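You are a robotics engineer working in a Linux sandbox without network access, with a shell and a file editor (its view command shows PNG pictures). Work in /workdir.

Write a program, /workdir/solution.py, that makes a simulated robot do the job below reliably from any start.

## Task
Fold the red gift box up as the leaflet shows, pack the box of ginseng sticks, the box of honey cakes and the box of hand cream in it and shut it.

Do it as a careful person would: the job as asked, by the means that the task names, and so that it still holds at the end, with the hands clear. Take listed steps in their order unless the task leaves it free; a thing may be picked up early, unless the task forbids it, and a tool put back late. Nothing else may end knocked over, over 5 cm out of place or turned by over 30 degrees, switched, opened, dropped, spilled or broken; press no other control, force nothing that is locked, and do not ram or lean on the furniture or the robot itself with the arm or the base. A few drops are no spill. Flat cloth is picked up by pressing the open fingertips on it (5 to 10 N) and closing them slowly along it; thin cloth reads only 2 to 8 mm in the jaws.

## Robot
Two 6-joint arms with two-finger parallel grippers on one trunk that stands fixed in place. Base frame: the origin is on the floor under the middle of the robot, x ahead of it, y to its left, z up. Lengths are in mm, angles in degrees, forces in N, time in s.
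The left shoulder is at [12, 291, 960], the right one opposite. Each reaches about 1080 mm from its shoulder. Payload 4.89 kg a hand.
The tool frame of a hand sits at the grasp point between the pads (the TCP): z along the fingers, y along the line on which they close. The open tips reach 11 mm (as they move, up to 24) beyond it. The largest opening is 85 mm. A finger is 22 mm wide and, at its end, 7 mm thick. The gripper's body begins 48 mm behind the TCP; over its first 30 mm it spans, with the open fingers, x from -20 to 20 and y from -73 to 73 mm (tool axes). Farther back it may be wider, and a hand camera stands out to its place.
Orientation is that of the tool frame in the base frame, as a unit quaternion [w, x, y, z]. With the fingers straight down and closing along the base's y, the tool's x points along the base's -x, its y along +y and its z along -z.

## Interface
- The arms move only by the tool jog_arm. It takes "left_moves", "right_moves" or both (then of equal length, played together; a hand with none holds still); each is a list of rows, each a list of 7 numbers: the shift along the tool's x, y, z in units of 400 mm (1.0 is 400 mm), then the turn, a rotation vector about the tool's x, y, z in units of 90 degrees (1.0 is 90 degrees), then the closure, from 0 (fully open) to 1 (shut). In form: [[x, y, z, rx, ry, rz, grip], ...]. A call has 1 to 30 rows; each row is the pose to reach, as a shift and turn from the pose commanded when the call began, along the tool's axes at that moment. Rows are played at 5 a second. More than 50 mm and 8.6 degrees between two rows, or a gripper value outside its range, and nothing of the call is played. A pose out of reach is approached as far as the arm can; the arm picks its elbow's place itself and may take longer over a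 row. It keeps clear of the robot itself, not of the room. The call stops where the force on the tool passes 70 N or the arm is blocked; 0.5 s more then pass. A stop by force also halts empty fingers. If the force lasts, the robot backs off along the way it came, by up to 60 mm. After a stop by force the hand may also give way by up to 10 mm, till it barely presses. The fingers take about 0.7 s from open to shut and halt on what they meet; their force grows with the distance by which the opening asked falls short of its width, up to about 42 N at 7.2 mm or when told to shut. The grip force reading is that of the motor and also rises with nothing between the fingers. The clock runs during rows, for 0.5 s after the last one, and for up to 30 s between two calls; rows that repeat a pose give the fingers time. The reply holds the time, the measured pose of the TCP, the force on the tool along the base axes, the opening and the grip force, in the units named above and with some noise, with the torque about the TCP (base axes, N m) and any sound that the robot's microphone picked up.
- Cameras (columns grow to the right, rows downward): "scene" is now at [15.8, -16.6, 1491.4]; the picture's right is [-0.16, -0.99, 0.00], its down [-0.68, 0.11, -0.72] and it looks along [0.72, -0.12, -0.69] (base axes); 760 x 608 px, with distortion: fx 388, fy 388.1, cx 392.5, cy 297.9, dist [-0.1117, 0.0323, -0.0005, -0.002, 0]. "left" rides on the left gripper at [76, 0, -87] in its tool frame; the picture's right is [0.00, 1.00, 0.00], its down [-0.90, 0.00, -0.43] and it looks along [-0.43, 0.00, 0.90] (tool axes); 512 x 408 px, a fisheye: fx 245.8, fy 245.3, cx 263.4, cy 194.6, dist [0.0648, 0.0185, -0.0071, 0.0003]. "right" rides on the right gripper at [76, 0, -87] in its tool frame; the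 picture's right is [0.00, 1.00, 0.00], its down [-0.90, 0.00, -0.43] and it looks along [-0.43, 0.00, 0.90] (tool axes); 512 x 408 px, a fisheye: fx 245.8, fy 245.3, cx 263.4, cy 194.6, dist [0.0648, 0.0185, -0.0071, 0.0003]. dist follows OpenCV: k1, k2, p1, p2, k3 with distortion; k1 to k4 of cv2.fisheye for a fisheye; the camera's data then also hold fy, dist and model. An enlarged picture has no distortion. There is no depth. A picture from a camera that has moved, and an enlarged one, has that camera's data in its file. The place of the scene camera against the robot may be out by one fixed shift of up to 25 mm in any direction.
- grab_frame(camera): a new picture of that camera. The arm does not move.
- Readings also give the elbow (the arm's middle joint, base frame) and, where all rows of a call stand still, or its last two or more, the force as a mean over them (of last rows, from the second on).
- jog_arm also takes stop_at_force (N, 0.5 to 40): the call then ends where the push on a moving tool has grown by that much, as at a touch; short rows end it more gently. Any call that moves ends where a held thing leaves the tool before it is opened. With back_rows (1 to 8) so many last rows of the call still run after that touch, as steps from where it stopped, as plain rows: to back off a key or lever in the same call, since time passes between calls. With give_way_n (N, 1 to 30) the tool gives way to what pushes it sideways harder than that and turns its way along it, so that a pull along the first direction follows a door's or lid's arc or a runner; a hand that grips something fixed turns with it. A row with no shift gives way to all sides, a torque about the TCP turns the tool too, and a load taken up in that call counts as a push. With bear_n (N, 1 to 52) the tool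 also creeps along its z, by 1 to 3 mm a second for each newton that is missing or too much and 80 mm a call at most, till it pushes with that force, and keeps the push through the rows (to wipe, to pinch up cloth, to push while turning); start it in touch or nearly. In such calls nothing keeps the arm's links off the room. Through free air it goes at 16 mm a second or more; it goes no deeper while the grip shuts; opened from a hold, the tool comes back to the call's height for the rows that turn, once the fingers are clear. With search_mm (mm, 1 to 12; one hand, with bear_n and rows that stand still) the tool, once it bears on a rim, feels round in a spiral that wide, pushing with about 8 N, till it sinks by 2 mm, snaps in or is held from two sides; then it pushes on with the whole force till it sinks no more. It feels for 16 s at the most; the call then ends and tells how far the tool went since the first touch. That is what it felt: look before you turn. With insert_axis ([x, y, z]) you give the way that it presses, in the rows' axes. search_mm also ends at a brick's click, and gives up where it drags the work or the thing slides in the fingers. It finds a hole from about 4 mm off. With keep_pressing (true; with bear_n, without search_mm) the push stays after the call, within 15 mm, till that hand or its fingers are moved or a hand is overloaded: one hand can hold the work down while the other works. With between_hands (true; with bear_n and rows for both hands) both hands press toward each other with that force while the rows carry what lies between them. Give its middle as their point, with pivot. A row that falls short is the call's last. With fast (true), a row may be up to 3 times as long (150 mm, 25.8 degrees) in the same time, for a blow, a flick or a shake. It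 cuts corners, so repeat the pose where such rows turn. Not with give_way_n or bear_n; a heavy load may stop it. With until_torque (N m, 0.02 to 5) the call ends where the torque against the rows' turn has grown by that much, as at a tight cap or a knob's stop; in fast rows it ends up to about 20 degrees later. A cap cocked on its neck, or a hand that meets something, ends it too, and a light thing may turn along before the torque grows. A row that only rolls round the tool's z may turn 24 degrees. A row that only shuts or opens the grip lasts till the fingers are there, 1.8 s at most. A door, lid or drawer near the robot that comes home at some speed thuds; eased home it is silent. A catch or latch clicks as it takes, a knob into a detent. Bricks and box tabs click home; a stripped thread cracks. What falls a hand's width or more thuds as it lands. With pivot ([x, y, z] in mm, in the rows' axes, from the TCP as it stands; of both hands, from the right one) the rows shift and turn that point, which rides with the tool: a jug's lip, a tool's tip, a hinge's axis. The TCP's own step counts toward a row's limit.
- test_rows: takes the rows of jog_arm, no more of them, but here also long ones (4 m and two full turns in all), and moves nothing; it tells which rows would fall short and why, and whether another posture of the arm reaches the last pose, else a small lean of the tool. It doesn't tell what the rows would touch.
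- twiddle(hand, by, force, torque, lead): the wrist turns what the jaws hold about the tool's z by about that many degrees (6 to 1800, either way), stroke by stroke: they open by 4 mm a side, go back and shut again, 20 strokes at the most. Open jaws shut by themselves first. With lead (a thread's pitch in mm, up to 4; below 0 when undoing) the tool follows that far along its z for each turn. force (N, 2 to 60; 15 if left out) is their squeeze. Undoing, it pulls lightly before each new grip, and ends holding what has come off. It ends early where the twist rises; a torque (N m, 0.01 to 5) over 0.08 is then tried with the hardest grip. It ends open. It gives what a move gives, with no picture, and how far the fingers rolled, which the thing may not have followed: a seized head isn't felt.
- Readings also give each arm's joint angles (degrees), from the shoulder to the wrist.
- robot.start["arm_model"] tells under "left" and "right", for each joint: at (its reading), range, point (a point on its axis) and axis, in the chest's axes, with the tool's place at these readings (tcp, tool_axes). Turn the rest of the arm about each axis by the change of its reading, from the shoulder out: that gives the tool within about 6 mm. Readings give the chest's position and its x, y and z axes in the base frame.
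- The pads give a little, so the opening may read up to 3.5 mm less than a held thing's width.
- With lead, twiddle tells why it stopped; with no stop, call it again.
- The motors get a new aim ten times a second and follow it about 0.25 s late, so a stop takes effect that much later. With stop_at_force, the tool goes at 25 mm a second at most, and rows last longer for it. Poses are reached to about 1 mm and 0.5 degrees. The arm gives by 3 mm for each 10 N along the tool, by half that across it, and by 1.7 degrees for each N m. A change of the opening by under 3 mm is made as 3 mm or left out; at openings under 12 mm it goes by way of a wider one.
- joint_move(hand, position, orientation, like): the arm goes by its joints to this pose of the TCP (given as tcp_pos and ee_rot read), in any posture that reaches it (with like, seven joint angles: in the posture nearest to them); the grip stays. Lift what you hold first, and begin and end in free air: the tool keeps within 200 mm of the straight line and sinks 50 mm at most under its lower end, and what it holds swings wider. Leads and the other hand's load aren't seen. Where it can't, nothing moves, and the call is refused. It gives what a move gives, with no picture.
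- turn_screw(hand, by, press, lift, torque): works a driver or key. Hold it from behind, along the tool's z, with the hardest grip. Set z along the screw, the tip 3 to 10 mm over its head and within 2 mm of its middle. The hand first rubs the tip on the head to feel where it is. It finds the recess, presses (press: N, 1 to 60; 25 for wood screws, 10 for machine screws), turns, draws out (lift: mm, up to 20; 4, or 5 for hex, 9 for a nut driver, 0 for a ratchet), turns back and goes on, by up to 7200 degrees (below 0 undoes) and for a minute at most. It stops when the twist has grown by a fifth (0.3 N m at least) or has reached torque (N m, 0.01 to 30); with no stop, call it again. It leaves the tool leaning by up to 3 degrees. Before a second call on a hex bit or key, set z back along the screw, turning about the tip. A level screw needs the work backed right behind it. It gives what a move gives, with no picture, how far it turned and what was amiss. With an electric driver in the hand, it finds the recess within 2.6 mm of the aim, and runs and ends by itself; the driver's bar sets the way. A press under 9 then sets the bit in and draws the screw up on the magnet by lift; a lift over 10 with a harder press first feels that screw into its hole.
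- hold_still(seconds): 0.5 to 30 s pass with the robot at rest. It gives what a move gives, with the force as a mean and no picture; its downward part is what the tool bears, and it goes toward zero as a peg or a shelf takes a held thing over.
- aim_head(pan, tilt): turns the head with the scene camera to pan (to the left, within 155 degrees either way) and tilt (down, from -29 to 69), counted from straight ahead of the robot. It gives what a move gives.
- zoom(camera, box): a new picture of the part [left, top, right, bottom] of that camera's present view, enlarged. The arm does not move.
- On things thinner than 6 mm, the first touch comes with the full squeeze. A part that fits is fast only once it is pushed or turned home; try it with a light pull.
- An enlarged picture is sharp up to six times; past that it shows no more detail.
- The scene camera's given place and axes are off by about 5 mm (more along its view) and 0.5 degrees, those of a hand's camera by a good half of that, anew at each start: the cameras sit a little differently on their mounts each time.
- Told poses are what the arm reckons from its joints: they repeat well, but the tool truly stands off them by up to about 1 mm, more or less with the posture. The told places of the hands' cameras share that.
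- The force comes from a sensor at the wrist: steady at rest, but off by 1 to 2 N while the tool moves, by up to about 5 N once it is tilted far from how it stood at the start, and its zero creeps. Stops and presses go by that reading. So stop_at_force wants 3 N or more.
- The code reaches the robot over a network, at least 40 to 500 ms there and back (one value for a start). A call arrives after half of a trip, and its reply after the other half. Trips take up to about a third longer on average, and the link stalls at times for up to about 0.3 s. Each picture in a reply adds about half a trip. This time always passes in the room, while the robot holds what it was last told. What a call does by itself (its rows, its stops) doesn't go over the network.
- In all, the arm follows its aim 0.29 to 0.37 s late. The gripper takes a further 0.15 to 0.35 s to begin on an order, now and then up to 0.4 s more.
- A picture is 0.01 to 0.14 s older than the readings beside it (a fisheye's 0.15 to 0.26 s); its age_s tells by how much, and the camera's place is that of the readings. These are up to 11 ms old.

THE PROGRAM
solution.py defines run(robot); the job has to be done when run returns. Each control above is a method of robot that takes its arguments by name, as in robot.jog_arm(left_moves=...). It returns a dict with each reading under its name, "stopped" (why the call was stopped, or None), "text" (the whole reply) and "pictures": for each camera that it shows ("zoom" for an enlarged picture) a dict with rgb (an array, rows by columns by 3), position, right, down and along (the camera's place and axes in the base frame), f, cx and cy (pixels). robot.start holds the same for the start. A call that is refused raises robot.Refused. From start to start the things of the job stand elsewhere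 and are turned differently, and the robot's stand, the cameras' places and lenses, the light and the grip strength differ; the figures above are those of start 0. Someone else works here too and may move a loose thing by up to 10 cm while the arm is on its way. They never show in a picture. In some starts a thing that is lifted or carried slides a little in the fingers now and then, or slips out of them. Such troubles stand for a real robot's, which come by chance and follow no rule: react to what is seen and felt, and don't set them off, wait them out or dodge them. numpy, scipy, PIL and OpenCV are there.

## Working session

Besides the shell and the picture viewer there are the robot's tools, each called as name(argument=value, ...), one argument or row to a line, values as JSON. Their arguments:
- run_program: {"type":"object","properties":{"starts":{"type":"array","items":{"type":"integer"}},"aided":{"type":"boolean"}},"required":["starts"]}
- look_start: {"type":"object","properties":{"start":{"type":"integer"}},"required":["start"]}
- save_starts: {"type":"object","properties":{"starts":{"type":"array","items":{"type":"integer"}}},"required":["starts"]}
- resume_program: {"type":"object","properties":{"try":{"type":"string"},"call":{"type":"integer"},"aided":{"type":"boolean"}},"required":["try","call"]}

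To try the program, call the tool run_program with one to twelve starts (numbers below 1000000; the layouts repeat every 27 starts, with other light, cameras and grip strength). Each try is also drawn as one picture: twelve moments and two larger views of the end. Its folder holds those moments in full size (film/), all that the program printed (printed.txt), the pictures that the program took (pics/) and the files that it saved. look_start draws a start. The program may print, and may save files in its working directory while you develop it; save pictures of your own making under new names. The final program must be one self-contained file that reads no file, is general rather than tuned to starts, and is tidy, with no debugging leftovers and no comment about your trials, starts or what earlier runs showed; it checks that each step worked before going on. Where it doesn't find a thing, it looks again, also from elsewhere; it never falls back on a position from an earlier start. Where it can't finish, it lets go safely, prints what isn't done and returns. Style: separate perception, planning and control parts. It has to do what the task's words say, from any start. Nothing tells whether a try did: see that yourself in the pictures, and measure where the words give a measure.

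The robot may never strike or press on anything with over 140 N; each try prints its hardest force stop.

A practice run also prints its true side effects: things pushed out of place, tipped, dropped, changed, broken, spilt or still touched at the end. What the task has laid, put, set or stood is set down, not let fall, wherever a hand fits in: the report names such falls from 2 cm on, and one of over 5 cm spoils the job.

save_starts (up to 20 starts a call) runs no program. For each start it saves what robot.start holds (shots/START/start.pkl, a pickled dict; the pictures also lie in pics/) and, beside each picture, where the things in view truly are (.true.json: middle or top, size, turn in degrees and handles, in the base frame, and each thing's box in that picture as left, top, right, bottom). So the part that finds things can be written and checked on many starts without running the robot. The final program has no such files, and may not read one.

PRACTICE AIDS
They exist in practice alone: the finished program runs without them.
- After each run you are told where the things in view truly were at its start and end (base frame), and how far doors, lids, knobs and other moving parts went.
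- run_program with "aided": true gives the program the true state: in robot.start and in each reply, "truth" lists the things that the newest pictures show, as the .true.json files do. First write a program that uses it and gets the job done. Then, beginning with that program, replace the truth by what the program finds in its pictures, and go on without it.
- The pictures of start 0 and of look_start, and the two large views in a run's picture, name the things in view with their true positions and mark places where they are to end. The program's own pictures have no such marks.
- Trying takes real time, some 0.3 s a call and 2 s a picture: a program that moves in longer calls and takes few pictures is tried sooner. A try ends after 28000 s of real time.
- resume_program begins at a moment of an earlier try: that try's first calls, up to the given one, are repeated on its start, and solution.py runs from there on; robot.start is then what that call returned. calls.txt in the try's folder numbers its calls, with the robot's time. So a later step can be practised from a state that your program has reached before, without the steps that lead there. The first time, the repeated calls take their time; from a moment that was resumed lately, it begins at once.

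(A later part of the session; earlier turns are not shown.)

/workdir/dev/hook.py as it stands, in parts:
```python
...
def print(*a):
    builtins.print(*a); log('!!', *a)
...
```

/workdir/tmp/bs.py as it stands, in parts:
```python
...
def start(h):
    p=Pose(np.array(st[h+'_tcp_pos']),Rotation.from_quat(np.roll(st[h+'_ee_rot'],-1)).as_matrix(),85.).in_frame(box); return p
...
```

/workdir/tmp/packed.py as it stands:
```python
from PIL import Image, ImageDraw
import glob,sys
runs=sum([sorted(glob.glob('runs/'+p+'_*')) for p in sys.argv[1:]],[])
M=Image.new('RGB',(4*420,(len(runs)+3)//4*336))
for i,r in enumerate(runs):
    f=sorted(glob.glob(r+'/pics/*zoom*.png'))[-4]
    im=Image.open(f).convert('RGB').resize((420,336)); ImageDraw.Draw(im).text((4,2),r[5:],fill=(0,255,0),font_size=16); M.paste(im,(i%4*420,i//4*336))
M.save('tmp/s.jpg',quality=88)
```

run_program(
  starts=[540092,540069,540070,540074,540077,540080],
)

```text
start 540092: the program ran to its end; ended at 841 s after 423 calls; force stops 0; side effects: none; picture: runs/075_start540092/film.png
truly, at the start (base frame, mm): red gift box middle [758.0, -101.0, 726.0], turned -20.0 degrees; box of ginseng sticks middle [961.0, -424.0, 737.0], turned -41.0 degrees; red gift box inside top [759.0, -97.0, 728.0], turned -20.0 degrees; box of honey cakes middle [1022.0, -355.0, 737.0], turned -41.0 degrees; box of hand cream middle [1083.0, -286.0, 737.0], turned -41.0 degrees; red gift box left back ear middle [677.0, 31.0, 726.0], turned to 0.0 degrees (shut 90.0, open 0.0); red gift box left lid wing middle [717.0, 119.0, 726.0], turned to 0.0 degrees (shut 90.0, open 0.0); red gift box left wall top middle [592.0, -39.0, 726.0], turned to 0.0 degrees (shut 90.0, open 0.0); red gift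 box left outer wall middle [630.0, -53.0, 726.0], turned to -0.0 degrees (shut 90.0, open 0.0); red gift box left inner wall middle [554.0, -25.0, 726.0], turned to 0.0 degrees (shut 90.0, open 0.0); red gift box back wall middle [792.0, -10.0, 726.0], turned to -0.0 degrees (shut 90.0, open 0.0); red gift box lid middle [825.0, 79.0, 726.0], turned to -0.0 degrees (shut 90.0, open 0.0); red gift box front wall middle [724.0, -191.0, 726.0], turned to 0.0 degrees (shut 90.0, open 0.0); red gift box left front ear middle [611.0, -147.0, 726.0], turned to -0.0 degrees (shut 90.0, open 0.0); red gift box tuck flap middle [857.0, 164.0, 726.0], turned to -0.0 degrees (shut 90.0, open 0.0); red gift box right front ear middle [838.0, -232.0, 726.0], turned to -0.0 degrees (shut 90.0, open 0.0)
truly, at the end (base frame, mm): red gift box middle [577.0, 58.0, 726.0], turned -88.0 degrees; red gift box right wall top middle [580.0, -37.0, 801.0], turned to 91.5 degrees (shut 90.0, open 0.0); red gift box left wall top middle [574.0, 153.0, 801.0], turned to 92.7 degrees (shut 90.0, open 0.0); red gift box right front ear middle [547.0, -38.0, 763.0], turned to 89.5 degrees (shut 90.0, open 0.0); red gift box right outer wall middle [580.0, -40.0, 764.0], turned to 89.6 degrees (shut 90.0, open 0.0); red gift box left outer wall middle [574.0, 157.0, 764.0], turned to 89.7 degrees (shut 90.0, open 0.0); red gift box left front ear middle [542.0, 152.0, 763.0], turned to 89.5 degrees (shut 90.0, open 0.0); red gift box right inner wall middle [580.0, -33.0, 764.0], turned to 87.9 degrees (shut 90.0, open 0.0); red gift box left inner wall middle [575.0, 150.0, 764.0], turned to 86.8 degrees (shut 90.0, open 0.0); red gift box right lid wing middle [581.0, -26.0, 771.0], turned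 to 96.1 degrees (shut 90.0, open 0.0); red gift box left lid wing middle [576.0, 143.0, 771.0], turned to 95.3 degrees (shut 90.0, open 0.0); red gift box lid middle [577.0, 58.0, 799.0], turned to 91.2 degrees (shut 90.0, open 0.0); red gift box front wall middle [518.0, 57.0, 764.0], turned to 89.3 degrees (shut 90.0, open 0.0); red gift box tuck flap middle [521.0, 57.0, 763.0], turned to 88.4 degrees (shut 90.0, open 0.0); red gift box back wall middle [636.0, 60.0, 764.0], turned to 91.0 degrees (shut 90.0, open 0.0)
truly, parts that move: red gift box left back ear turns from 90 (shut) to 0 (open) degrees: 0 at the start, -37.6 to 148.4 on the way, 89.5 at the end; red gift box left lid wing turns from 90 (shut) to 0 (open) degrees: 0 at the start, 0 to 161.4 on the way, 95.3 at the end; red gift box left wall top turns from 90 (shut) to 0 (open) degrees: 0 at the start, -0.8 to 97 on the way, 92.7 at the end; red gift box left outer wall turns from 90 (shut) to 0 (open) degrees: -0 at the start, -0 to 90.3 on the way, 89.7 at the end; red gift box left inner wall turns from 90 (shut) to 0 (open) degrees: 0 at the start, 0 to 98.9 on the way, 86.8 at the end; red gift box back wall turns from 90 (shut) to 0 (open) degrees: -0 at the start, -0.7 to 150.5 on the way, 91 at the end; red gift box lid turns from 90 (shut) to 0 (open) degrees: -0 at the start, -1.7 to 91.2 on the way, 91.2 at the end; red gift box front wall turns from 90 (shut) to 0 (open) degrees: 0 at the start, 0 to 150 on the way, 89.3 at the end
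The gift box is folded, packed and shut.

start 540069: the program ran to its end; ended at 895 s after 430 calls; force stops 0; side effects: none; picture: runs/075_start540069/film.png
truly, at the start (base frame, mm): red gift box middle [673.0, -152.0, 726.0], turned -63.0 degrees; box of ginseng sticks middle [931.0, -417.0, 737.0], turned -58.0 degrees; red gift box inside top [677.0, -151.0, 728.0], turned -63.0 degrees; box of honey cakes middle [1008.0, -367.0, 737.0], turned -58.0 degrees; box of hand cream middle [1086.0, -318.0, 737.0], turned -58.0 degrees; red gift box left wall top middle [593.0, 5.0, 726.0], turned to 0.0 degrees (shut 90.0, open 0.0); red gift box left inner wall middle [575.0, 41.0, 726.0], turned to 0.0 degrees (shut 90.0, open 0.0); red gift box left back ear middle [703.0, -1.0, 726.0], turned to 0.0 degrees (shut 90.0, open 0.0); red gift box left outer wall middle [612.0, -31.0, 726.0], turned to -0.0 degrees (shut 90.0, open 0.0); red gift box left lid wing middle [792.0, 36.0, 726.0], turned to 0.0 degrees (shut 90.0, open 0.0); red gift box left front ear middle [533.0, -87.0, 726.0], turned to -0.0 degrees (shut 90.0, open 0.0); red gift box back wall middle [759.0, -109.0, 726.0], turned to -0.0 degrees (shut 90.0, open 0.0); red gift box lid middle [844.0, -66.0, 726.0], turned to -0.0 degrees (shut 90.0, open 0.0); red gift box front wall middle [587.0, -196.0, 726.0], turned to -0.0 degrees (shut 90.0, open 0.0); red gift box right front ear middle [643.0, -304.0, 726.0], turned to -0.0 degrees (shut 90.0, open 0.0); red gift box tuck flap middle [925.0, -25.0, 726.0], turned to -0.0 degrees (shut 90.0, open 0.0)
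truly, at the end (base frame, mm): red gift box middle [582.0, 60.0, 726.0], turned -90.0 degrees; red gift box left wall top middle [583.0, 155.0, 801.0], turned to 92.2 degrees (shut 90.0, open 0.0); red gift box right wall top middle [581.0, -35.0, 801.0], turned to 92.7 degrees (shut 90.0, open 0.0); red gift box left outer wall middle [583.0, 159.0, 764.0], turned to 89.6 degrees (shut 90.0, open 0.0); red gift box left front ear middle [550.0, 156.0, 763.0], turned to 89.5 degrees (shut 90.0, open 0.0); red gift box right outer wall middle [581.0, -38.0, 764.0], turned to 89.7 degrees (shut 90.0, open 0.0); red gift box right front ear middle [548.0, -35.0, 763.0], turned to 89.5 degrees (shut 90.0, open 0.0); red gift box left inner wall middle [583.0, 152.0, 764.0], turned to 87.3 degrees (shut 90.0, open 0.0); red gift box left lid wing middle [584.0, 146.0, 771.0], turned to 91.7 degrees (shut 90.0, open 0.0); red gift box right inner wall middle [581.0, -31.0, 764.0], turned to 86.7 degrees (shut 90.0, open 0.0); red gift box right lid wing middle [583.0, -24.0, 771.0], turned to 96.5 degrees (shut 90.0, open 0.0); red gift box lid middle [582.0, 60.0, 799.0], turned to 91.3 degrees (shut 90.0, open 0.0); red gift box front wall middle [522.0, 61.0, 764.0], turned to 89.4 degrees (shut 90.0, open 0.0); red gift box tuck flap middle [525.0, 61.0, 763.0], turned to 88.3 degrees (shut 90.0, open 0.0); red gift box back wall middle [640.0, 60.0, 764.0], turned to 91.0 degrees (shut 90.0, open 0.0)
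truly, parts that move: red gift box left wall top turns from 90 (shut) to 0 (open) degrees: 0 at the start, -0.8 to 95.9 on the way, 92.2 at the end; red gift box left inner wall turns from 90 (shut) to 0 (open) degrees: 0 at the start, 0 to 109.2 on the way, 87.3 at the end; red gift box left back ear turns from 90 (shut) to 0 (open) degrees: 0 at the start, -38 to 146.8 on the way, 89.5 at the end; red gift box left outer wall turns from 90 (shut) to 0 (open) degrees: -0 at the start, -0 to 90.3 on the way, 89.6 at the end; red gift box left lid wing turns from 90 (shut) to 0 (open) degrees: 0 at the start, 0 to 160.7 on the way, 91.7 at the end; red gift box left front ear turns from 90 (shut) to 0 (open) degrees: -0 at the start, -42.9 to 146.3 on the way, 89.5 at the end; red gift box back wall turns from 90 (shut) to 0 (open) degrees: -0 at the start, -0.9 to 150.6 on the way, 91 at the end; red gift box lid turns from 90 (shut) to 0 (open) degrees: -0 at the start, -1.9 to 91.3 on the way, 91.3 at the end
The gift box is folded, packed and shut.

start 540070: the program ran to its end; ended at 852 s after 439 calls; force stops 1, the hardest at 70 N; side effects: none; picture: runs/075_start540070/film.png
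truly, at the start (base frame, mm): red gift box middle [728.0, -38.0, 726.0], turned -21.0 degrees; box of ginseng sticks middle [951.0, -398.0, 737.0], turned -48.0 degrees; red gift box inside top [729.0, -35.0, 728.0], turned -21.0 degrees; box of honey cakes middle [1020.0, -337.0, 737.0], turned -48.0 degrees; box of hand cream middle [1088.0, -275.0, 737.0], turned -48.0 degrees; red gift box left back ear middle [649.0, 94.0, 726.0], turned to 0.0 degrees (shut 90.0, open 0.0); red gift box left lid wing middle [690.0, 181.0, 726.0], turned to 0.0 degrees (shut 90.0, open 0.0); red gift box left outer wall middle [601.0, 11.0, 726.0], turned to -0.0 degrees (shut 90.0, open 0.0); red gift box left wall top middle [563.0, 26.0, 726.0], turned to 0.0 degrees (shut 90.0, open 0.0); red gift box back wall middle [763.0, 52.0, 726.0], turned to -0.0 degrees (shut 90.0, open 0.0); red gift box left inner wall middle [525.0, 41.0, 726.0], turned to 0.0 degrees (shut 90.0, open 0.0); red gift box lid middle [797.0, 140.0, 726.0], turned to -0.0 degrees (shut 90.0, open 0.0); red gift box tuck flap middle [831.0, 225.0, 726.0], turned to -0.0 degrees (shut 90.0, open 0.0); red gift box left front ear middle [580.0, -83.0, 726.0], turned to -0.0 degrees (shut 90.0, open 0.0); red gift box front wall middle [693.0, -128.0, 726.0], turned to 0.0 degrees (shut 90.0, open 0.0); red gift box right back ear middle [875.0, 6.0, 726.0], turned to 0.0 degrees (shut 90.0, open 0.0)
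truly, at the end (base frame, mm): red gift box middle [578.0, 58.0, 726.0], turned -88.0 degrees; red gift box right wall top middle [582.0, -37.0, 801.0], turned to 93.4 degrees (shut 90.0, open 0.0); red gift box left wall top middle [575.0, 153.0, 801.0], turned to 92.5 degrees (shut 90.0, open 0.0); red gift box right front ear middle [549.0, -38.0, 763.0], turned to 89.5 degrees (shut 90.0, open 0.0); red gift box right outer wall middle [582.0, -41.0, 764.0], turned to 89.7 degrees (shut 90.0, open 0.0); red gift box left outer wall middle [575.0, 156.0, 764.0], turned to 89.6 degrees (shut 90.0, open 0.0); red gift box left front ear middle [543.0, 152.0, 763.0], turned to 89.5 degrees (shut 90.0, open 0.0); red gift box right inner wall middle [581.0, -34.0, 764.0], turned to 86.0 degrees (shut 90.0, open 0.0); red gift box right lid wing middle [583.0, -26.0, 772.0], turned to 95.6 degrees (shut 90.0, open 0.0); red gift box left inner wall middle [575.0, 149.0, 764.0], turned to 87.0 degrees (shut 90.0, open 0.0); red gift box left lid wing middle [577.0, 144.0, 772.0], turned to 92.6 degrees (shut 90.0, open 0.0); red gift box lid middle [579.0, 58.0, 799.0], turned to 91.0 degrees (shut 90.0, open 0.0); red gift box tuck flap middle [522.0, 56.0, 763.0], turned to 88.6 degrees (shut 90.0, open 0.0); red gift box front wall middle [519.0, 56.0, 764.0], turned to 89.4 degrees (shut 90.0, open 0.0); red gift box back wall middle [637.0, 60.0, 764.0], turned to 91.0 degrees (shut 90.0, open 0.0)
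truly, parts that move: red gift box left back ear turns from 90 (shut) to 0 (open) degrees: 0 at the start, -39.8 to 145.8 on the way, 89.5 at the end; red gift box left lid wing turns from 90 (shut) to 0 (open) degrees: 0 at the start, 0 to 162.3 on the way, 92.6 at the end; red gift box left outer wall turns from 90 (shut) to 0 (open) degrees: -0 at the start, -0 to 90.3 on the way, 89.6 at the end; red gift box left wall top turns from 90 (shut) to 0 (open) degrees: 0 at the start, -0.7 to 94.4 on the way, 92.5 at the end; red gift box back wall turns from 90 (shut) to 0 (open) degrees: -0 at the start, -0.8 to 151.1 on the way, 91 at the end; red gift box left inner wall turns from 90 (shut) to 0 (open) degrees: 0 at the start, 0 to 99.5 on the way, 87 at the end; red gift box lid turns from 90 (shut) to 0 (open) degrees: -0 at the start, -2 to 91 on the way, 91 at the end; red gift box tuck flap turns from 90 (shut) to 0 (open) degrees: -0 at the start, -0 to 114.4 on the way, 88.6 at the end
Could not lock the left inner wall: stopped in row 30 (right hand): the force on the tool passed its limit at 70 N (the readings are from after the stop); the commanded pose is now the measured one
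The gift box is folded, packed and shut.

start 540074: the program ran to its end; ended at 819 s after 433 calls; force stops 0; side effects: none; picture: runs/075_start540074/film.png
truly, at the start (base frame, mm): red gift box middle [773.0, -127.0, 726.0], turned -9.0 degrees; box of ginseng sticks middle [909.0, -428.0, 737.0], turned -56.0 degrees; red gift box inside top [774.0, -123.0, 728.0], turned -9.0 degrees; box of honey cakes middle [985.0, -376.0, 737.0], turned -56.0 degrees; box of hand cream middle [1061.0, -324.0, 737.0], turned -56.0 degrees; red gift box left back ear middle [668.0, -14.0, 726.0], turned to 0.0 degrees (shut 90.0, open 0.0); red gift box left inner wall middle [559.0, -93.0, 726.0], turned to 0.0 degrees (shut 90.0, open 0.0); red gift box left wall top middle [599.0, -99.0, 726.0], turned to 0.0 degrees (shut 90.0, open 0.0); red gift box left lid wing middle [690.0, 80.0, 726.0], turned to 0.0 degrees (shut 90.0, open 0.0); red gift box left outer wall middle [639.0, -106.0, 726.0], turned to -0.0 degrees (shut 90.0, open 0.0); red gift box left front ear middle [638.0, -202.0, 726.0], turned to -0.0 degrees (shut 90.0, open 0.0); red gift box back wall middle [788.0, -32.0, 726.0], turned to -0.0 degrees (shut 90.0, open 0.0); red gift box lid middle [803.0, 62.0, 726.0], turned to -0.0 degrees (shut 90.0, open 0.0); red gift box front wall middle [758.0, -222.0, 726.0], turned to 0.0 degrees (shut 90.0, open 0.0); red gift box tuck flap middle [818.0, 152.0, 726.0], turned to -0.0 degrees (shut 90.0, open 0.0)
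truly, at the end (base frame, mm): red gift box middle [579.0, 55.0, 726.0], turned -89.0 degrees; red gift box right wall top middle [581.0, -40.0, 801.0], turned to 91.3 degrees (shut 90.0, open 0.0); red gift box left wall top middle [578.0, 150.0, 801.0], turned to 92.9 degrees (shut 90.0, open 0.0); red gift box right outer wall middle [581.0, -43.0, 764.0], turned to 89.6 degrees (shut 90.0, open 0.0); red gift box right front ear middle [548.0, -41.0, 763.0], turned to 89.5 degrees (shut 90.0, open 0.0); red gift box right inner wall middle [581.0, -36.0, 764.0], turned to 88.2 degrees (shut 90.0, open 0.0); red gift box right lid wing middle [582.0, -30.0, 771.0], turned to 94.0 degrees (shut 90.0, open 0.0); red gift box left outer wall middle [578.0, 154.0, 764.0], turned to 89.7 degrees (shut 90.0, open 0.0); red gift box left front ear middle [545.0, 150.0, 763.0], turned to 89.5 degrees (shut 90.0, open 0.0); red gift box left inner wall middle [578.0, 146.0, 764.0], turned to 86.6 degrees (shut 90.0, open 0.0); red gift box left lid wing middle [580.0, 139.0, 771.0], turned to 95.5 degrees (shut 90.0, open 0.0); red gift box lid middle [580.0, 55.0, 799.0], turned to 91.3 degrees (shut 90.0, open 0.0); red gift box front wall middle [520.0, 54.0, 764.0], turned to 89.3 degrees (shut 90.0, open 0.0); red gift box tuck flap middle [523.0, 54.0, 763.0], turned to 88.3 degrees (shut 90.0, open 0.0); red gift box back wall middle [638.0, 56.0, 764.0], turned to 91.0 degrees (shut 90.0, open 0.0)
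truly, parts that move: red gift box left back ear turns from 90 (shut) to 0 (open) degrees: 0 at the start, -35.8 to 149 on the way, 89.5 at the end; red gift box left inner wall turns from 90 (shut) to 0 (open) degrees: 0 at the start, 0 to 99.5 on the way, 86.6 at the end; red gift box left wall top turns from 90 (shut) to 0 (open) degrees: 0 at the start, -0.8 to 97.2 on the way, 92.9 at the end; red gift box left lid wing turns from 90 (shut) to 0 (open) degrees: 0 at the start, 0 to 161.8 on the way, 95.5 at the end; red gift box left outer wall turns from 90 (shut) to 0 (open) degrees: -0 at the start, -0 to 90.3 on the way, 89.7 at the end; red gift box left front ear turns from 90 (shut) to 0 (open) degrees: -0 at the start, -37.5 to 147.7 on the way, 89.5 at the end; red gift box back wall turns from 90 (shut) to 0 (open) degrees: -0 at the start, -0.7 to 150.1 on the way, 91 at the end; red gift box lid turns from 90 (shut) to 0 (open) degrees: -0 at the start, -1.4 to 91.3 on the way, 91.3 at the end
The gift box is folded, packed and shut.

start 540077: the program ran to its end; ended at 827 s after 412 calls; force stops 0; side effects: none; picture: runs/075_start540077/film.png
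truly, at the start (base frame, mm): red gift box middle [683.0, -105.0, 726.0], turned -19.0 degrees; box of ginseng sticks middle [944.0, -451.0, 737.0], turned -34.0 degrees; red gift box inside top [684.0, -101.0, 728.0], turned -19.0 degrees; box of honey cakes middle [996.0, -375.0, 737.0], turned -34.0 degrees; box of hand cream middle [1048.0, -299.0, 737.0], turned -34.0 degrees; red gift box left lid wing middle [638.0, 113.0, 726.0], turned to 0.0 degrees (shut 90.0, open 0.0); red gift box left back ear middle [600.0, 25.0, 726.0], turned to 0.0 degrees (shut 90.0, open 0.0); red gift box left wall top middle [516.0, -46.0, 726.0], turned to 0.0 degrees (shut 90.0, open 0.0); red gift box left inner wall middle [478.0, -33.0, 726.0], turned to 0.0 degrees (shut 90.0, open 0.0); red gift box left outer wall middle [555.0, -60.0, 726.0], turned to -0.0 degrees (shut 90.0, open 0.0); red gift box front wall middle [651.0, -196.0, 726.0], turned to 0.0 degrees (shut 90.0, open 0.0); red gift box lid middle [747.0, 75.0, 726.0], turned to -0.0 degrees (shut 90.0, open 0.0); red gift box back wall middle [715.0, -14.0, 726.0], turned to -0.0 degrees (shut 90.0, open 0.0); red gift box left front ear middle [537.0, -154.0, 726.0], turned to -0.0 degrees (shut 90.0, open 0.0); red gift box tuck flap middle [777.0, 161.0, 726.0], turned to -0.0 degrees (shut 90.0, open 0.0); red gift box right front ear middle [766.0, -235.0, 726.0], turned to -0.0 degrees (shut 90.0, open 0.0)
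truly, at the end (base frame, mm): red gift box middle [577.0, 60.0, 726.0], turned -89.0 degrees; red gift box left wall top middle [575.0, 155.0, 801.0], turned to 93.0 degrees (shut 90.0, open 0.0); red gift box right wall top middle [579.0, -35.0, 801.0], turned to 92.4 degrees (shut 90.0, open 0.0); red gift box left outer wall middle [575.0, 159.0, 764.0], turned to 89.7 degrees (shut 90.0, open 0.0); red gift box right outer wall middle [580.0, -38.0, 764.0], turned to 89.6 degrees (shut 90.0, open 0.0); red gift box right front ear middle [547.0, -36.0, 763.0], turned to 89.5 degrees (shut 90.0, open 0.0); red gift box left front ear middle [542.0, 155.0, 763.0], turned to 89.5 degrees (shut 90.0, open 0.0); red gift box left inner wall middle [575.0, 151.0, 764.0], turned to 86.4 degrees (shut 90.0, open 0.0); red gift box right inner wall middle [579.0, -31.0, 764.0], turned to 87.1 degrees (shut 90.0, open 0.0); red gift box left lid wing middle [577.0, 144.0, 771.0], turned to 95.6 degrees (shut 90.0, open 0.0); red gift box right lid wing middle [581.0, -24.0, 771.0], turned to 95.2 degrees (shut 90.0, open 0.0); red gift box lid middle [578.0, 60.0, 799.0], turned to 91.3 degrees (shut 90.0, open 0.0); red gift box front wall middle [518.0, 59.0, 764.0], turned to 89.3 degrees (shut 90.0, open 0.0); red gift box tuck flap middle [521.0, 59.0, 763.0], turned to 88.3 degrees (shut 90.0, open 0.0); red gift box back wall middle [636.0, 61.0, 764.0], turned to 91.0 degrees (shut 90.0, open 0.0)
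truly, parts that move: red gift box left lid wing turns from 90 (shut) to 0 (open) degrees: 0 at the start, 0 to 161.4 on the way, 95.6 at the end; red gift box left back ear turns from 90 (shut) to 0 (open) degrees: 0 at the start, -36 to 148 on the way, 89.5 at the end; red gift box left wall top turns from 90 (shut) to 0 (open) degrees: 0 at the start, -0.8 to 96.8 on the way, 93 at the end; red gift box left inner wall turns from 90 (shut) to 0 (open) degrees: 0 at the start, 0 to 109.1 on the way, 86.4 at the end; red gift box left outer wall turns from 90 (shut) to 0 (open) degrees: -0 at the start, -0 to 90.3 on the way, 89.7 at the end; red gift box front wall turns from 90 (shut) to 0 (open) degrees: 0 at the start, 0 to 149.6 on the way, 89.3 at the end; red gift box lid turns from 90 (shut) to 0 (open) degrees: -0 at the start, -1.9 to 91.3 on the way, 91.3 at the end; red gift box back wall turns from 90 (shut) to 0 (open) degrees: -0 at the start, -0.8 to 150.2 on the way, 91 at the end
The gift box is folded, packed and shut.

start 540080: the program ran to its end; ended at 815 s after 425 calls; force stops 0; side effects: none; picture: runs/075_start540080/film.png
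truly, at the start (base frame, mm): red gift box middle [712.0, -175.0, 726.0], turned -56.0 degrees; box of ginseng sticks middle [933.0, -454.0, 737.0], turned -43.0 degrees; red gift box inside top [715.0, -172.0, 728.0], turned -56.0 degrees; box of honey cakes middle [996.0, -387.0, 737.0], turned -43.0 degrees; box of hand cream middle [1059.0, -319.0, 737.0], turned -43.0 degrees; red gift box left inner wall middle [591.0, 6.0, 726.0], turned to 0.0 degrees (shut 90.0, open 0.0); red gift box left wall top middle [614.0, -27.0, 726.0], turned to 0.0 degrees (shut 90.0, open 0.0); red gift box left outer wall middle [636.0, -61.0, 726.0], turned to -0.0 degrees (shut 90.0, open 0.0); red gift box left back ear middle [724.0, -21.0, 726.0], turned to 0.0 degrees (shut 90.0, open 0.0); red gift box left front ear middle [565.0, -126.0, 726.0], turned to -0.0 degrees (shut 90.0, open 0.0); red gift box left lid wing middle [807.0, 27.0, 726.0], turned to 0.0 degrees (shut 90.0, open 0.0); red gift box right front ear middle [700.0, -328.0, 726.0], turned to -0.0 degrees (shut 90.0, open 0.0); red gift box front wall middle [631.0, -228.0, 726.0], turned to 0.0 degrees (shut 90.0, open 0.0)
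truly, at the end (base frame, mm): red gift box middle [583.0, 60.0, 726.0], turned -89.0 degrees; red gift box right wall top middle [586.0, -35.0, 801.0], turned to 92.5 degrees (shut 90.0, open 0.0); red gift box left wall top middle [581.0, 156.0, 801.0], turned to 92.5 degrees (shut 90.0, open 0.0); red gift box right front ear middle [553.0, -35.0, 763.0], turned to 89.5 degrees (shut 90.0, open 0.0); red gift box right outer wall middle [586.0, -38.0, 764.0], turned to 89.7 degrees (shut 90.0, open 0.0); red gift box left outer wall middle [581.0, 159.0, 764.0], turned to 89.6 degrees (shut 90.0, open 0.0); red gift box left front ear middle [548.0, 155.0, 763.0], turned to 89.5 degrees (shut 90.0, open 0.0); red gift box right inner wall middle [586.0, -31.0, 764.0], turned to 86.9 degrees (shut 90.0, open 0.0); red gift box left inner wall middle [581.0, 152.0, 764.0], turned to 86.9 degrees (shut 90.0, open 0.0); red gift box right lid wing middle [587.0, -24.0, 772.0], turned to 95.6 degrees (shut 90.0, open 0.0); red gift box left lid wing middle [583.0, 145.0, 772.0], turned to 94.8 degrees (shut 90.0, open 0.0); red gift box lid middle [584.0, 60.0, 800.0], turned to 90.6 degrees (shut 90.0, open 0.0); red gift box tuck flap middle [527.0, 59.0, 764.0], turned to 89.1 degrees (shut 90.0, open 0.0); red gift box front wall middle [524.0, 59.0, 764.0], turned to 89.3 degrees (shut 90.0, open 0.0); red gift box back wall middle [642.0, 62.0, 764.0], turned to 91.0 degrees (shut 90.0, open 0.0)
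truly, parts that move: red gift box left inner wall turns from 90 (shut) to 0 (open) degrees: 0 at the start, 0 to 109.2 on the way, 86.9 at the end; red gift box left wall top turns from 90 (shut) to 0 (open) degrees: 0 at the start, -0.8 to 96.2 on the way, 92.5 at the end; red gift box left outer wall turns from 90 (shut) to 0 (open) degrees: -0 at the start, -0 to 90.3 on the way, 89.6 at the end; red gift box left back ear turns from 90 (shut) to 0 (open) degrees: 0 at the start, -34 to 147.9 on the way, 89.5 at the end; red gift box left front ear turns from 90 (shut) to 0 (open) degrees: -0 at the start, -37.3 to 144.1 on the way, 89.5 at the end; red gift box left lid wing turns from 90 (shut) to 0 (open) degrees: 0 at the start, 0 to 160.7 on the way, 94.8 at the end; red gift box right front ear turns from 90 (shut) to 0 (open) degrees: -0 at the start, -37.3 to 149.5 on the way, 89.5 at the end; red gift box front wall turns from 90 (shut) to 0 (open) degrees: 0 at the start, 0 to 149.4 on the way, 89.3 at the end
The gift box is folded, packed and shut.
```

```bash
cd /workdir && python3 tmp/packed.py 075; grep -n "def lock_inner\|def lock" -A62 solution.py | head -120; grep -n "70 N" -B12 -A6 runs/075_start540070/calls.txt | cut -c1-260 | head -60
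```

```text
(no output)
```

View /workdir/tmp/s.jpg

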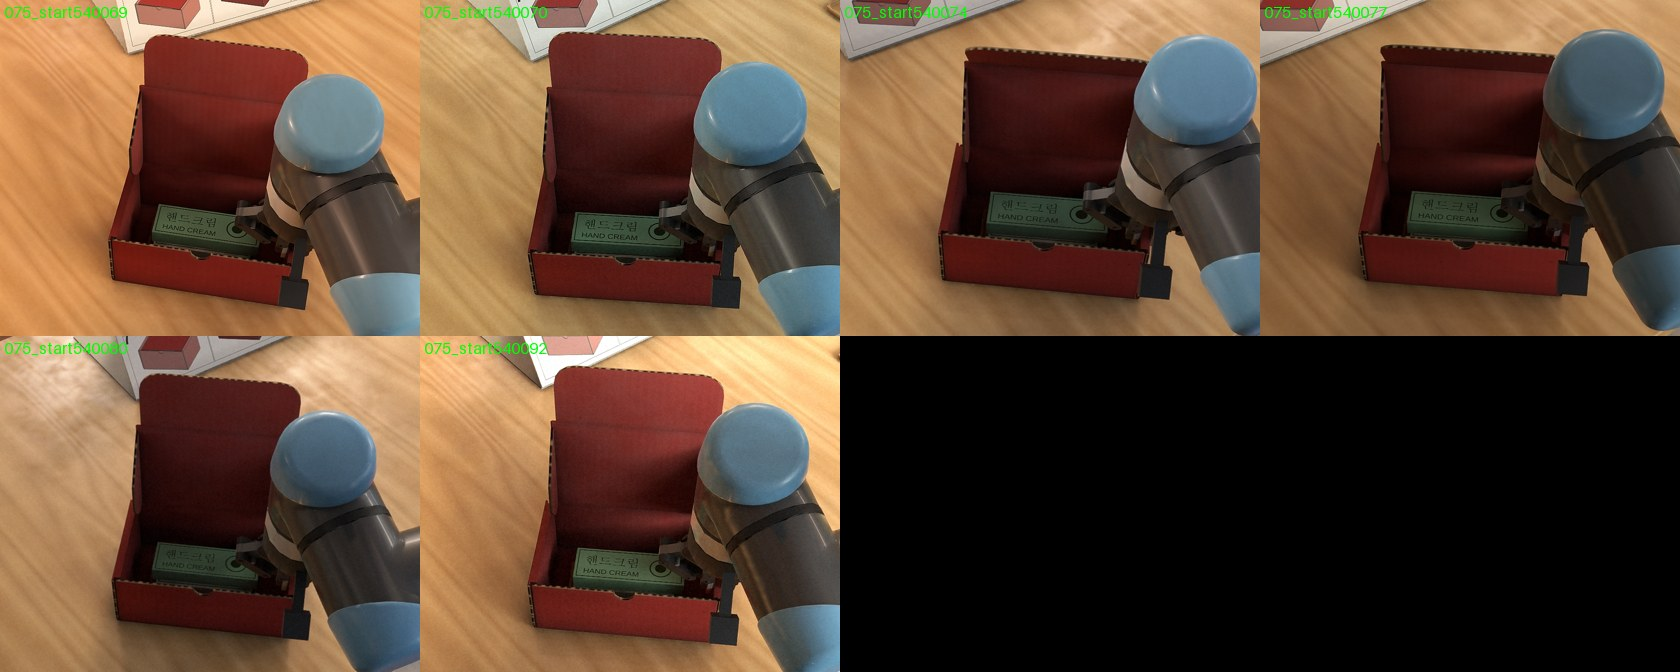

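```bash
cd /workdir && grep -n "lock the" solution.py; awk '/def fold_inner|def lock_side|def lock/{p=1} p{print NR": "$0; n++} n>55{exit}' solution.py; grep -n "    def " solution.py | sed -n '/def __init__(self, robot)/,$p' | tail -48 | awk -F'def ' '{printf "%s%s; ", $1, $2}' | tr -s ' '; echo; grep -n -i "limit\|70" runs/075_start540070/calls.txt | grep -i "stop\|limit" | cut -c1-220 | head; head -3 runs/075_start540070/calls.txt | cut -c1-200
```

```text
1297:                      (f"lock the {name} inner wall", partial(self.tuck_side, side))]
1314: look(self):; 1317: confirm(self, name, usual, least, low=0.0, high=None):; 1323: at_home(self, pose):; 1326: is_home(self):; 1329: watch(self, hand, *way):; 1332: hold(self, hold):; 1346: pinch(self, pinch):; 1362: come_over(self, hand, pose):; 1371: lift_off(self, height):; 1377: let_go(self):; 1388: stand_clear(self):; 1390: withdraw(hand):; 1410: place_blank(self):; 1426: choose_diagonal(self, view):; 1428: in_reach(diagonal):; 1431: merit(diagonal):; 1441: slide(self, diagonal):; 1447: cage(height, slack):; 1475: crease_front(self):; 1488: raise_back(self):; 1505: fold_front(self):; 1518: fold_back(self):; 1531: fold_ear(self, side, wall):; 1543: square_walls(self):; 1557: lift_side(self, side):; 1569: tuck_side(self, side):; 1592: bend_inner_wall(self, side, outer, bend):; 1603: squeeze_side(self, side):; 1614: seat_tabs(self, side):; 1628: pack(self, good):; 1651: beside_tray(self):; 1654: put_in(self, grasp, release):; 1665: take_back(self, grasp):; 1672: lies_in_box(self, good, layer):; 1682: pick_up(self, good, spot):; 1691: close_in(self, good, spot):; 1706: search_good(self, good):; 1719: carry(self, grasp, *poses, **options):; 1725: holds(self, good):; 1728: put_down(self, grasp, spot):; 1738: fold_wing(self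, side):; 1750: crease_flap(self):; 1763: shut_lid(self):; 1783: tuck_flap(self):; 1795: push_lid(self, *poses):; 1799: reopen_lid(self):; 1811: find_lid(self):; 1818: lid_is_level(self):; 
1 0.1 s grab_frame
2 5.9 s jog_arm
3 6.0 s grab_frame
```

```bash
cd /workdir && sed -n 1300,1312p solution.py; sed -n 1329,1408p solution.py; sed -n 1557,1627p solution.py; ls runs/075_start540070/ runs/075_start540070/pics | head -20; awk '$2>380 && $2<500' runs/075_start540070/calls.txt | awk '{printf "%s:%s:%s  ", $1,$2,substr($4,1,4)}'
```

```text
        return steps + [("crease the flap", self.crease_flap), ("shut the lid", self.shut_lid)]

    def attempt(self, name, step):
        for self.failures in range(TRIES):
            try:
                step()
                return True
            except self.troubles as trouble:
                print(f"Could not {name}: {trouble}")
                self.stand_clear()
        return False

    # --- Looking, holding and letting go.
    def watch(self, hand, *way):
        self.arms.go(hand, *way, self.at_home(watch_pose(hand)))

    def hold(self, hold):
        """Changes to this hold. Returns whether the box may have shifted."""
        if self.held is hold:
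            return False
        if self.held and self.held.hand == hold.hand:
            self.lift_off(hold.clearance)
            self.arms.go(hold.hand, hold.pose.level(hold.clearance))
        else:
            self.let_go()
            self.come_over(hold.hand, hold.pose.level(130))
        self.held = hold
        self.arms.press(hold.hand, hold.pose, hold.force)
        return True

    def pinch(self, pinch):
        if self.held is pinch:
            return
        self.let_go()
        hand, pose = pinch
        self.arms.go(hand, pose.moved(hand * 60, -50, 90))
        self.come_over(hand, pose.backed(58))
        self.held = pinch
        if not self.arms.go(hand, pose.backed(23), pose, limit=8):
            raise Mishap("a finger has met the side wall")
        self.arms.set_gap(hand, 0)
        self.arms.go(hand, pose.opened(0).moved(z=-3), step=2)
        if not 5 < self.arms.gap(hand) < 15:
            raise Mishap("the side wall isn't between the fingers")
        self.look()

    def come_over(self, hand, pose):
        """Brings the hand to a pose over the box, and makes sure that the box is still there."""
        for _ in range(3):
            self.arms.go(hand, pose)
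            self.look()
            if np.linalg.norm(self.arms.pose(hand).tip - pose.tip) < 1.5:
                return
        self.arms.go(hand, pose)

    def lift_off(self, height):
        hand, pose = self.held.hand, self.arms.pose(self.held.hand)
        self.held = None
        self.arms.go(hand, pose.moved(z=14), step=5)
        self.arms.go(hand, pose.level(height))

    def let_go(self):
        held = self.held
        if isinstance(held, Pinch):
            self.held = None
            self.arms.set_gap(held.hand, held.pose.gap)
            self.arms.go(held.hand, held.pose.backed(58), held.pose.moved(held.hand * 140, -50, 90), step=25)
        elif held:
            self.lift_off(130)
        if held:
            self.watch(held.hand)

    def stand_clear(self):
        """Takes both hands away from the work, whatever state they are in."""
        def withdraw(hand):
            if self.arms.gap(hand) > self.arms.pose(hand).gap + 2:
                self.arms.set_gap(hand, min(self.arms.gap(hand) + 20, FULL_GAP))
            pose = self.arms.pose(hand)
            if np.linalg.norm(pose.tip - self.at_home(watch_pose(hand)).tip) > 20:
                pose = pose.backed(50)
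                height = OVER_LID if abs(pose.tip[0]) < 170 and self.box.folds["back"] > 60 else 150
                self.arms.go(hand, pose, pose.level(max(pose.tip[2], height)), step=15)

        free = [hand for hand in SIDE if not self.held or hand != self.held.hand]
        for action in [partial(move, hand) for hand in free for move in (withdraw, self.watch)] + [self.let_go]:
            for _ in range(2):
                try:
                    action()
                    break
                except self.troubles as trouble:
                    print(f"While taking the hands away: {trouble}")

    # --- The flat blank.
    def lift_side(self, side):
        if self.hold(HOLD_ASTRIDE[-side]):
            self.look()
        squeeze = self.arms.bear_on_edge(side, partial(side_edge_pose, side), 8 + 2 * self.failures, side * X)
        lift = partial(side_lift_pose, side)
        self.arms.go(side, *arc(partial(side_edge_pose, side, squeeze=squeeze), 0, 45, 3))
        self.arms.go(side, lift(20), step=5)
        self.arms.go(side, *arc(lift, 20, 100, 5), lift(100), lift(100))
        self.watch(side, *arc(lift, 100, 36, 8), lift(36).moved(x=side * 45, z=45))
        self.box = self.box.folded({f"{SIDE[side]} inner": 5})
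        self.confirm(f"{SIDE[side]} outer", 42, 25)

    def tuck_side(self, side):
        arms = self.arms
        outer, strip, inner = (f"{SIDE[side]} {part}" for part in ("outer", "strip", "inner"))
        if self.hold(HOLD_ASTRIDE[-side]):
            self.look()
        if self.failures:
            sprung = self.box.folded({outer: 45, strip: 45, inner: 45})
            self.box = self.eyes.track(sprung, {inner: (-45, 135), outer: (20, 95)})
        clicks, stood = arms.clicks, self.box.folds[outer] > 80
        if not stood:
            self.bend_inner_wall(side, self.box.folds[outer], self.box.folds[strip] + self.box.folds[inner])
            self.squeeze_side(side)
        ears = [f"{SIDE[side]} {wall} ear" for wall in WALL.values()]
        self.box = self.box.folded(dict.fromkeys([outer, strip, inner, *ears, *WALL.values()], 90))
        arms.go(side, side_seat_pose(side, 120, 40).moved(y=-10))
        arms.set_gap(side, 0)
        arms.go(side, side_seat_pose(side, 84, 0))
        arms.go(side, side_seat_pose(side, 67, 0), step=1.5)
        self.watch(side, side_seat_pose(side, 130, 0).moved(y=-10))
        if arms.clicks == clicks and not stood:
            raise Mishap("the tabs have not clicked")
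        self.confirm(outer, 90, 83, low=30, high=90)

    def bend_inner_wall(self, side, outer, bend):
        arms, tuck = self.arms, partial(side_tuck_pose, side)
        if bend < 70:
            lift, bend = partial(side_raise_pose, side, max(bend - 10, 0)), max(bend + 7, 30)
            arms.go(side, lift(outer - 4).moved(x=side * 50, z=20), lift(outer - 4), *arc(lift, outer - 4, 97, 5))
        else:
            lift, bend = partial(side_catch_pose, side), 84
            arms.go(side, lift(outer - 6).backed(70), lift(outer - 6), *arc(lift, outer - 6, 90, 5))
        arms.go(side, tuck(bend), *arc(tuck, bend, 90, 6))
        arms.go(side, *arc(tuck, 90, 180, 3))

    def squeeze_side(self, side):
        """The tabs may wedge on the floor short of their slots; rocking the hand lifts them along."""
        arms, clicks = self.arms, self.arms.clicks
        for lean in (0, 9, 13, 16, 19, 19, 19):
            arms.go(side, *[side_seat_pose(side, 24, 0, lean)] * 3, *[side_seat_pose(side, 24, 0)] * 2)
            if arms.gap(side) < 12:
                break
        if arms.gap(side) < 12 and arms.clicks == clicks:
            self.seat_tabs(side)
        arms.set_gap(side, 40)

    def seat_tabs(self, side):
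        """The palm bears on the wall's top while the fingers work the tabs to and fro over their slots."""
        arms, clicks = self.arms, self.arms.clicks
        arms.set_gap(side, 13)
        for height in (3, -3, -3, -5):
            arms.go(side, side_seat_pose(side, height, 13), step=3)
            if arms.clicks > clicks:
                break
            arms.set_gap(side, 0)
            arms.set_gap(side, 13)
        arms.go(side, side_seat_pose(side, 24, 13), step=5)

    # --- The goods.

runs/075_start540070/:
calls.txt
film
film.png
pics
printed.txt
solution.py

runs/075_start540070/pics:
000_left.json
000_left.png
000_right.json
000_right.png
000_scene.json
000_scene.png
001_scene.json
001_scene.png
004_left.json
004_left.png
005_right.json
177:383.1:jog_  178:386.4:jog_  179:386.6:grab  180:386.9:grab  181:387.1:zoom  182:393.0:jog_  183:396.0:jog_  184:402.8:jog_  185:403.9:hold  186:405.6:jog_  187:406.7:hold  188:411.3:jog_  189:413.4:jog_  190:414.8:jog_  191:416.2:jog_  192:418.0:jog_  193:419.8:jog_  194:420.0:grab  195:420.2:grab  196:420.5:zoom  197:422.0:jog_  198:422.1:grab  199:422.4:grab  200:422.6:zoom  201:424.5:jog_  202:426.3:jog_  203:427.5:jog_  204:428.5:jog_  205:428.7:grab  206:428.9:grab  207:429.2:zoom  208:429.7:grab  209:429.9:grab  210:430.2:zoom  211:436.8:jog_  212:438.4:jog_  213:439.4:jog_  214:442.6:jog_  215:444.8:jog_  216:445.0:grab  217:445.2:grab  218:445.5:zoom  219:448.1:jog_  220:449.3:hold  221:450.3:jog_  222:451.9:jog_  223:454.4:jog_  224:456.3:jog_  225:456.5:grab  226:456.7:grab  227:457.0:zoom  228:458.9:jog_  229:460.7:jog_  230:461.7:jog_  231:461.9:grab  232:462.1:grab  233:462.4:zoom  234:465.1:jog_  235:466.9:jog_  236:468.9:jog_  237:470.5:jog_  238:472.1:jog_  239:473.1:jog_  240:476.9:jog_  241:478.7:jog_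  242:483.1:jog_  243:487.4:jog_  244:487.6:grab  245:487.8:grab  246:488.1:zoom  247:493.8:jog_  248:496.8:jog_  
```

View /workdir/runs/075_start540070/film.png

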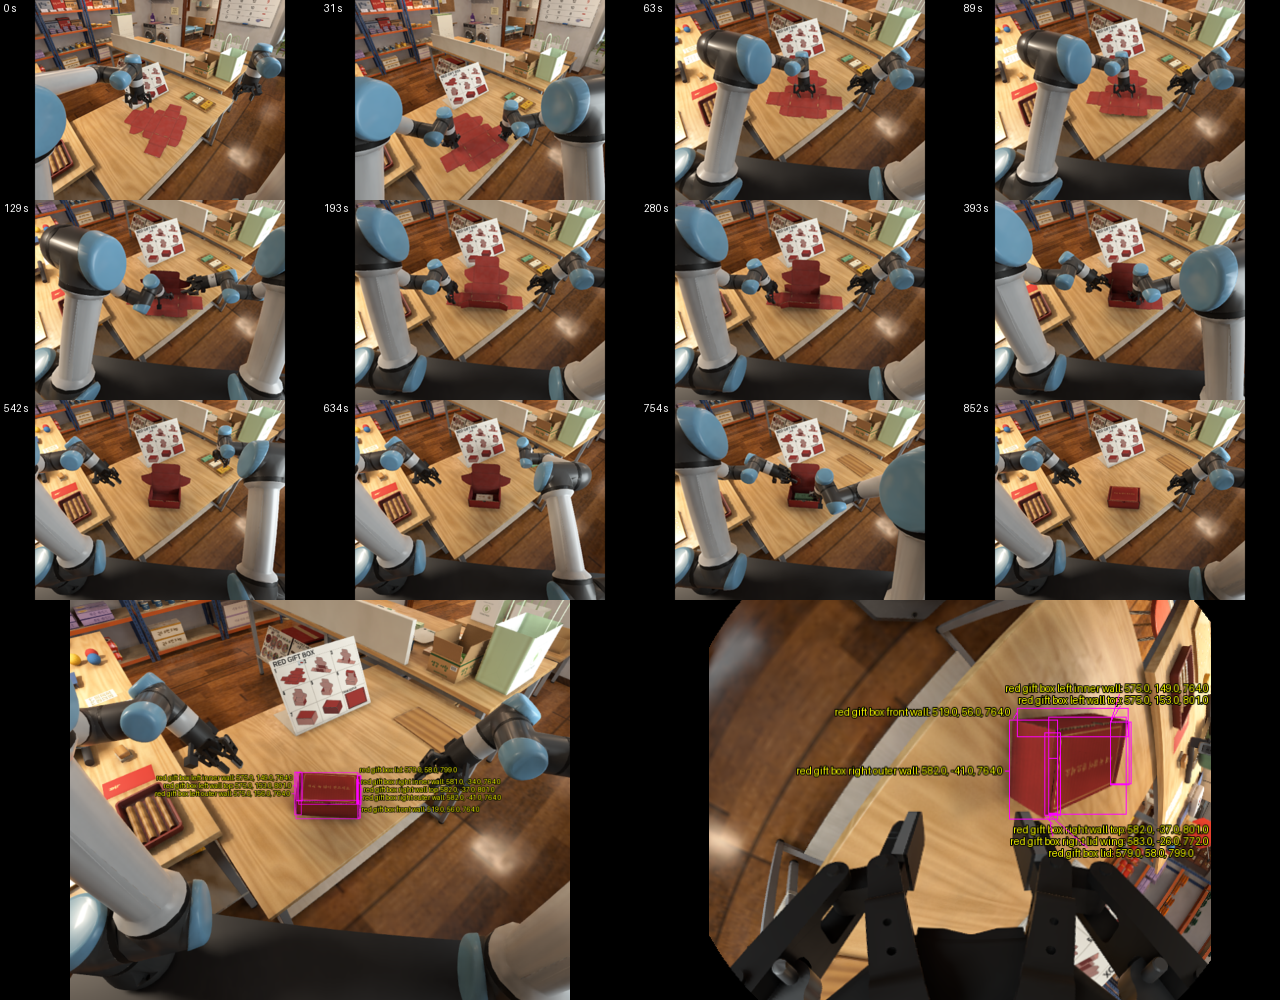

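```bash
cd /workdir && cat > solution.py <<'E'
def run(robot):
    print(robot.start["text"])
    robot.zoom(camera="scene", box=[260, 200, 520, 408])
    robot.grab_frame(camera="left")
    robot.grab_frame(camera="right")
E
grep -n "HOLD_ASTRIDE =" -B3 -A4 bak/solution075.py; grep -n "def side_tuck_pose" -A16 bak/solution075.py
```

```text
795-HOLD_FOR_LID = hold_at(LEFT, 5, 0, upright(-90, 24, -120), 85, 25, 60)
796-HOLD_FOR_FRONT = hold_at(LEFT, -50, 29, upright(-90), 70, 28, 40)
797-HOLD_FOR_BACK = hold_at(LEFT, -195, 0, upright(180, 15, 180), 85, 28, 130)
798:HOLD_ASTRIDE = {hand: hold_at(hand, hand * 92, -2, turn(X, 6) @ upright(-90, 1.5, outward_of(-hand)), 54, 30, 130)
799-                for hand in SIDE}
800-HOLD_ON_RIM = Hold(RIGHT, standing_at(vec(92, -40, RIM_Z), upright(-90, 40, 0), 0), 12, 130)
801-PINCH = {hand: Pinch(hand, Pose(vec(hand * 95, -27, 60), upright(-90, 20, -90), 34.0)) for hand in SIDE}
802-
915:def side_tuck_pose(side, bend):
916-    """The inner finger takes the inner wall over and down; the other one backs the outer wall."""
917-    lean = np.interp(bend, [30, 60, 90, 110, 150, 180], [33, 25, 20, 17, 6, 0])
918-    point = inner_wall_point(side, 90, bend, 54, CARD / 2 + PAD_THICKNESS * max(0, cosd(bend + lean)))
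919-    return pad_at(point, side_axes(side, lean), min(70, (SIDE_X + 2 - side * point[0]) / cosd(lean)), -side * X)
920-
921-
922-def side_seat_pose(side, height, gap, lean=0.0):
923-    return Pose(vec(side * (95 - lean / 3), 0, height), side_axes(side, lean), gap)
924-
925-
926-# --- The lid with its wings and its flap.
927-
928-OVER_LID = 300.0
929-BESIDE_LID = Pose(vec(-230, -20, OVER_LID), upright(180), 36.0)
930-BEHIND_BOX = end_at(vec(10, WALL_Y + CARD / 2, 35), Y, from_side(RIGHT, BACK, 58, 45))
931-WAY_BEHIND_BOX = [BEHIND_BOX.moved(170, 20, 50), BEHIND_BOX.moved(30, 20, 10), BEHIND_BOX]
```

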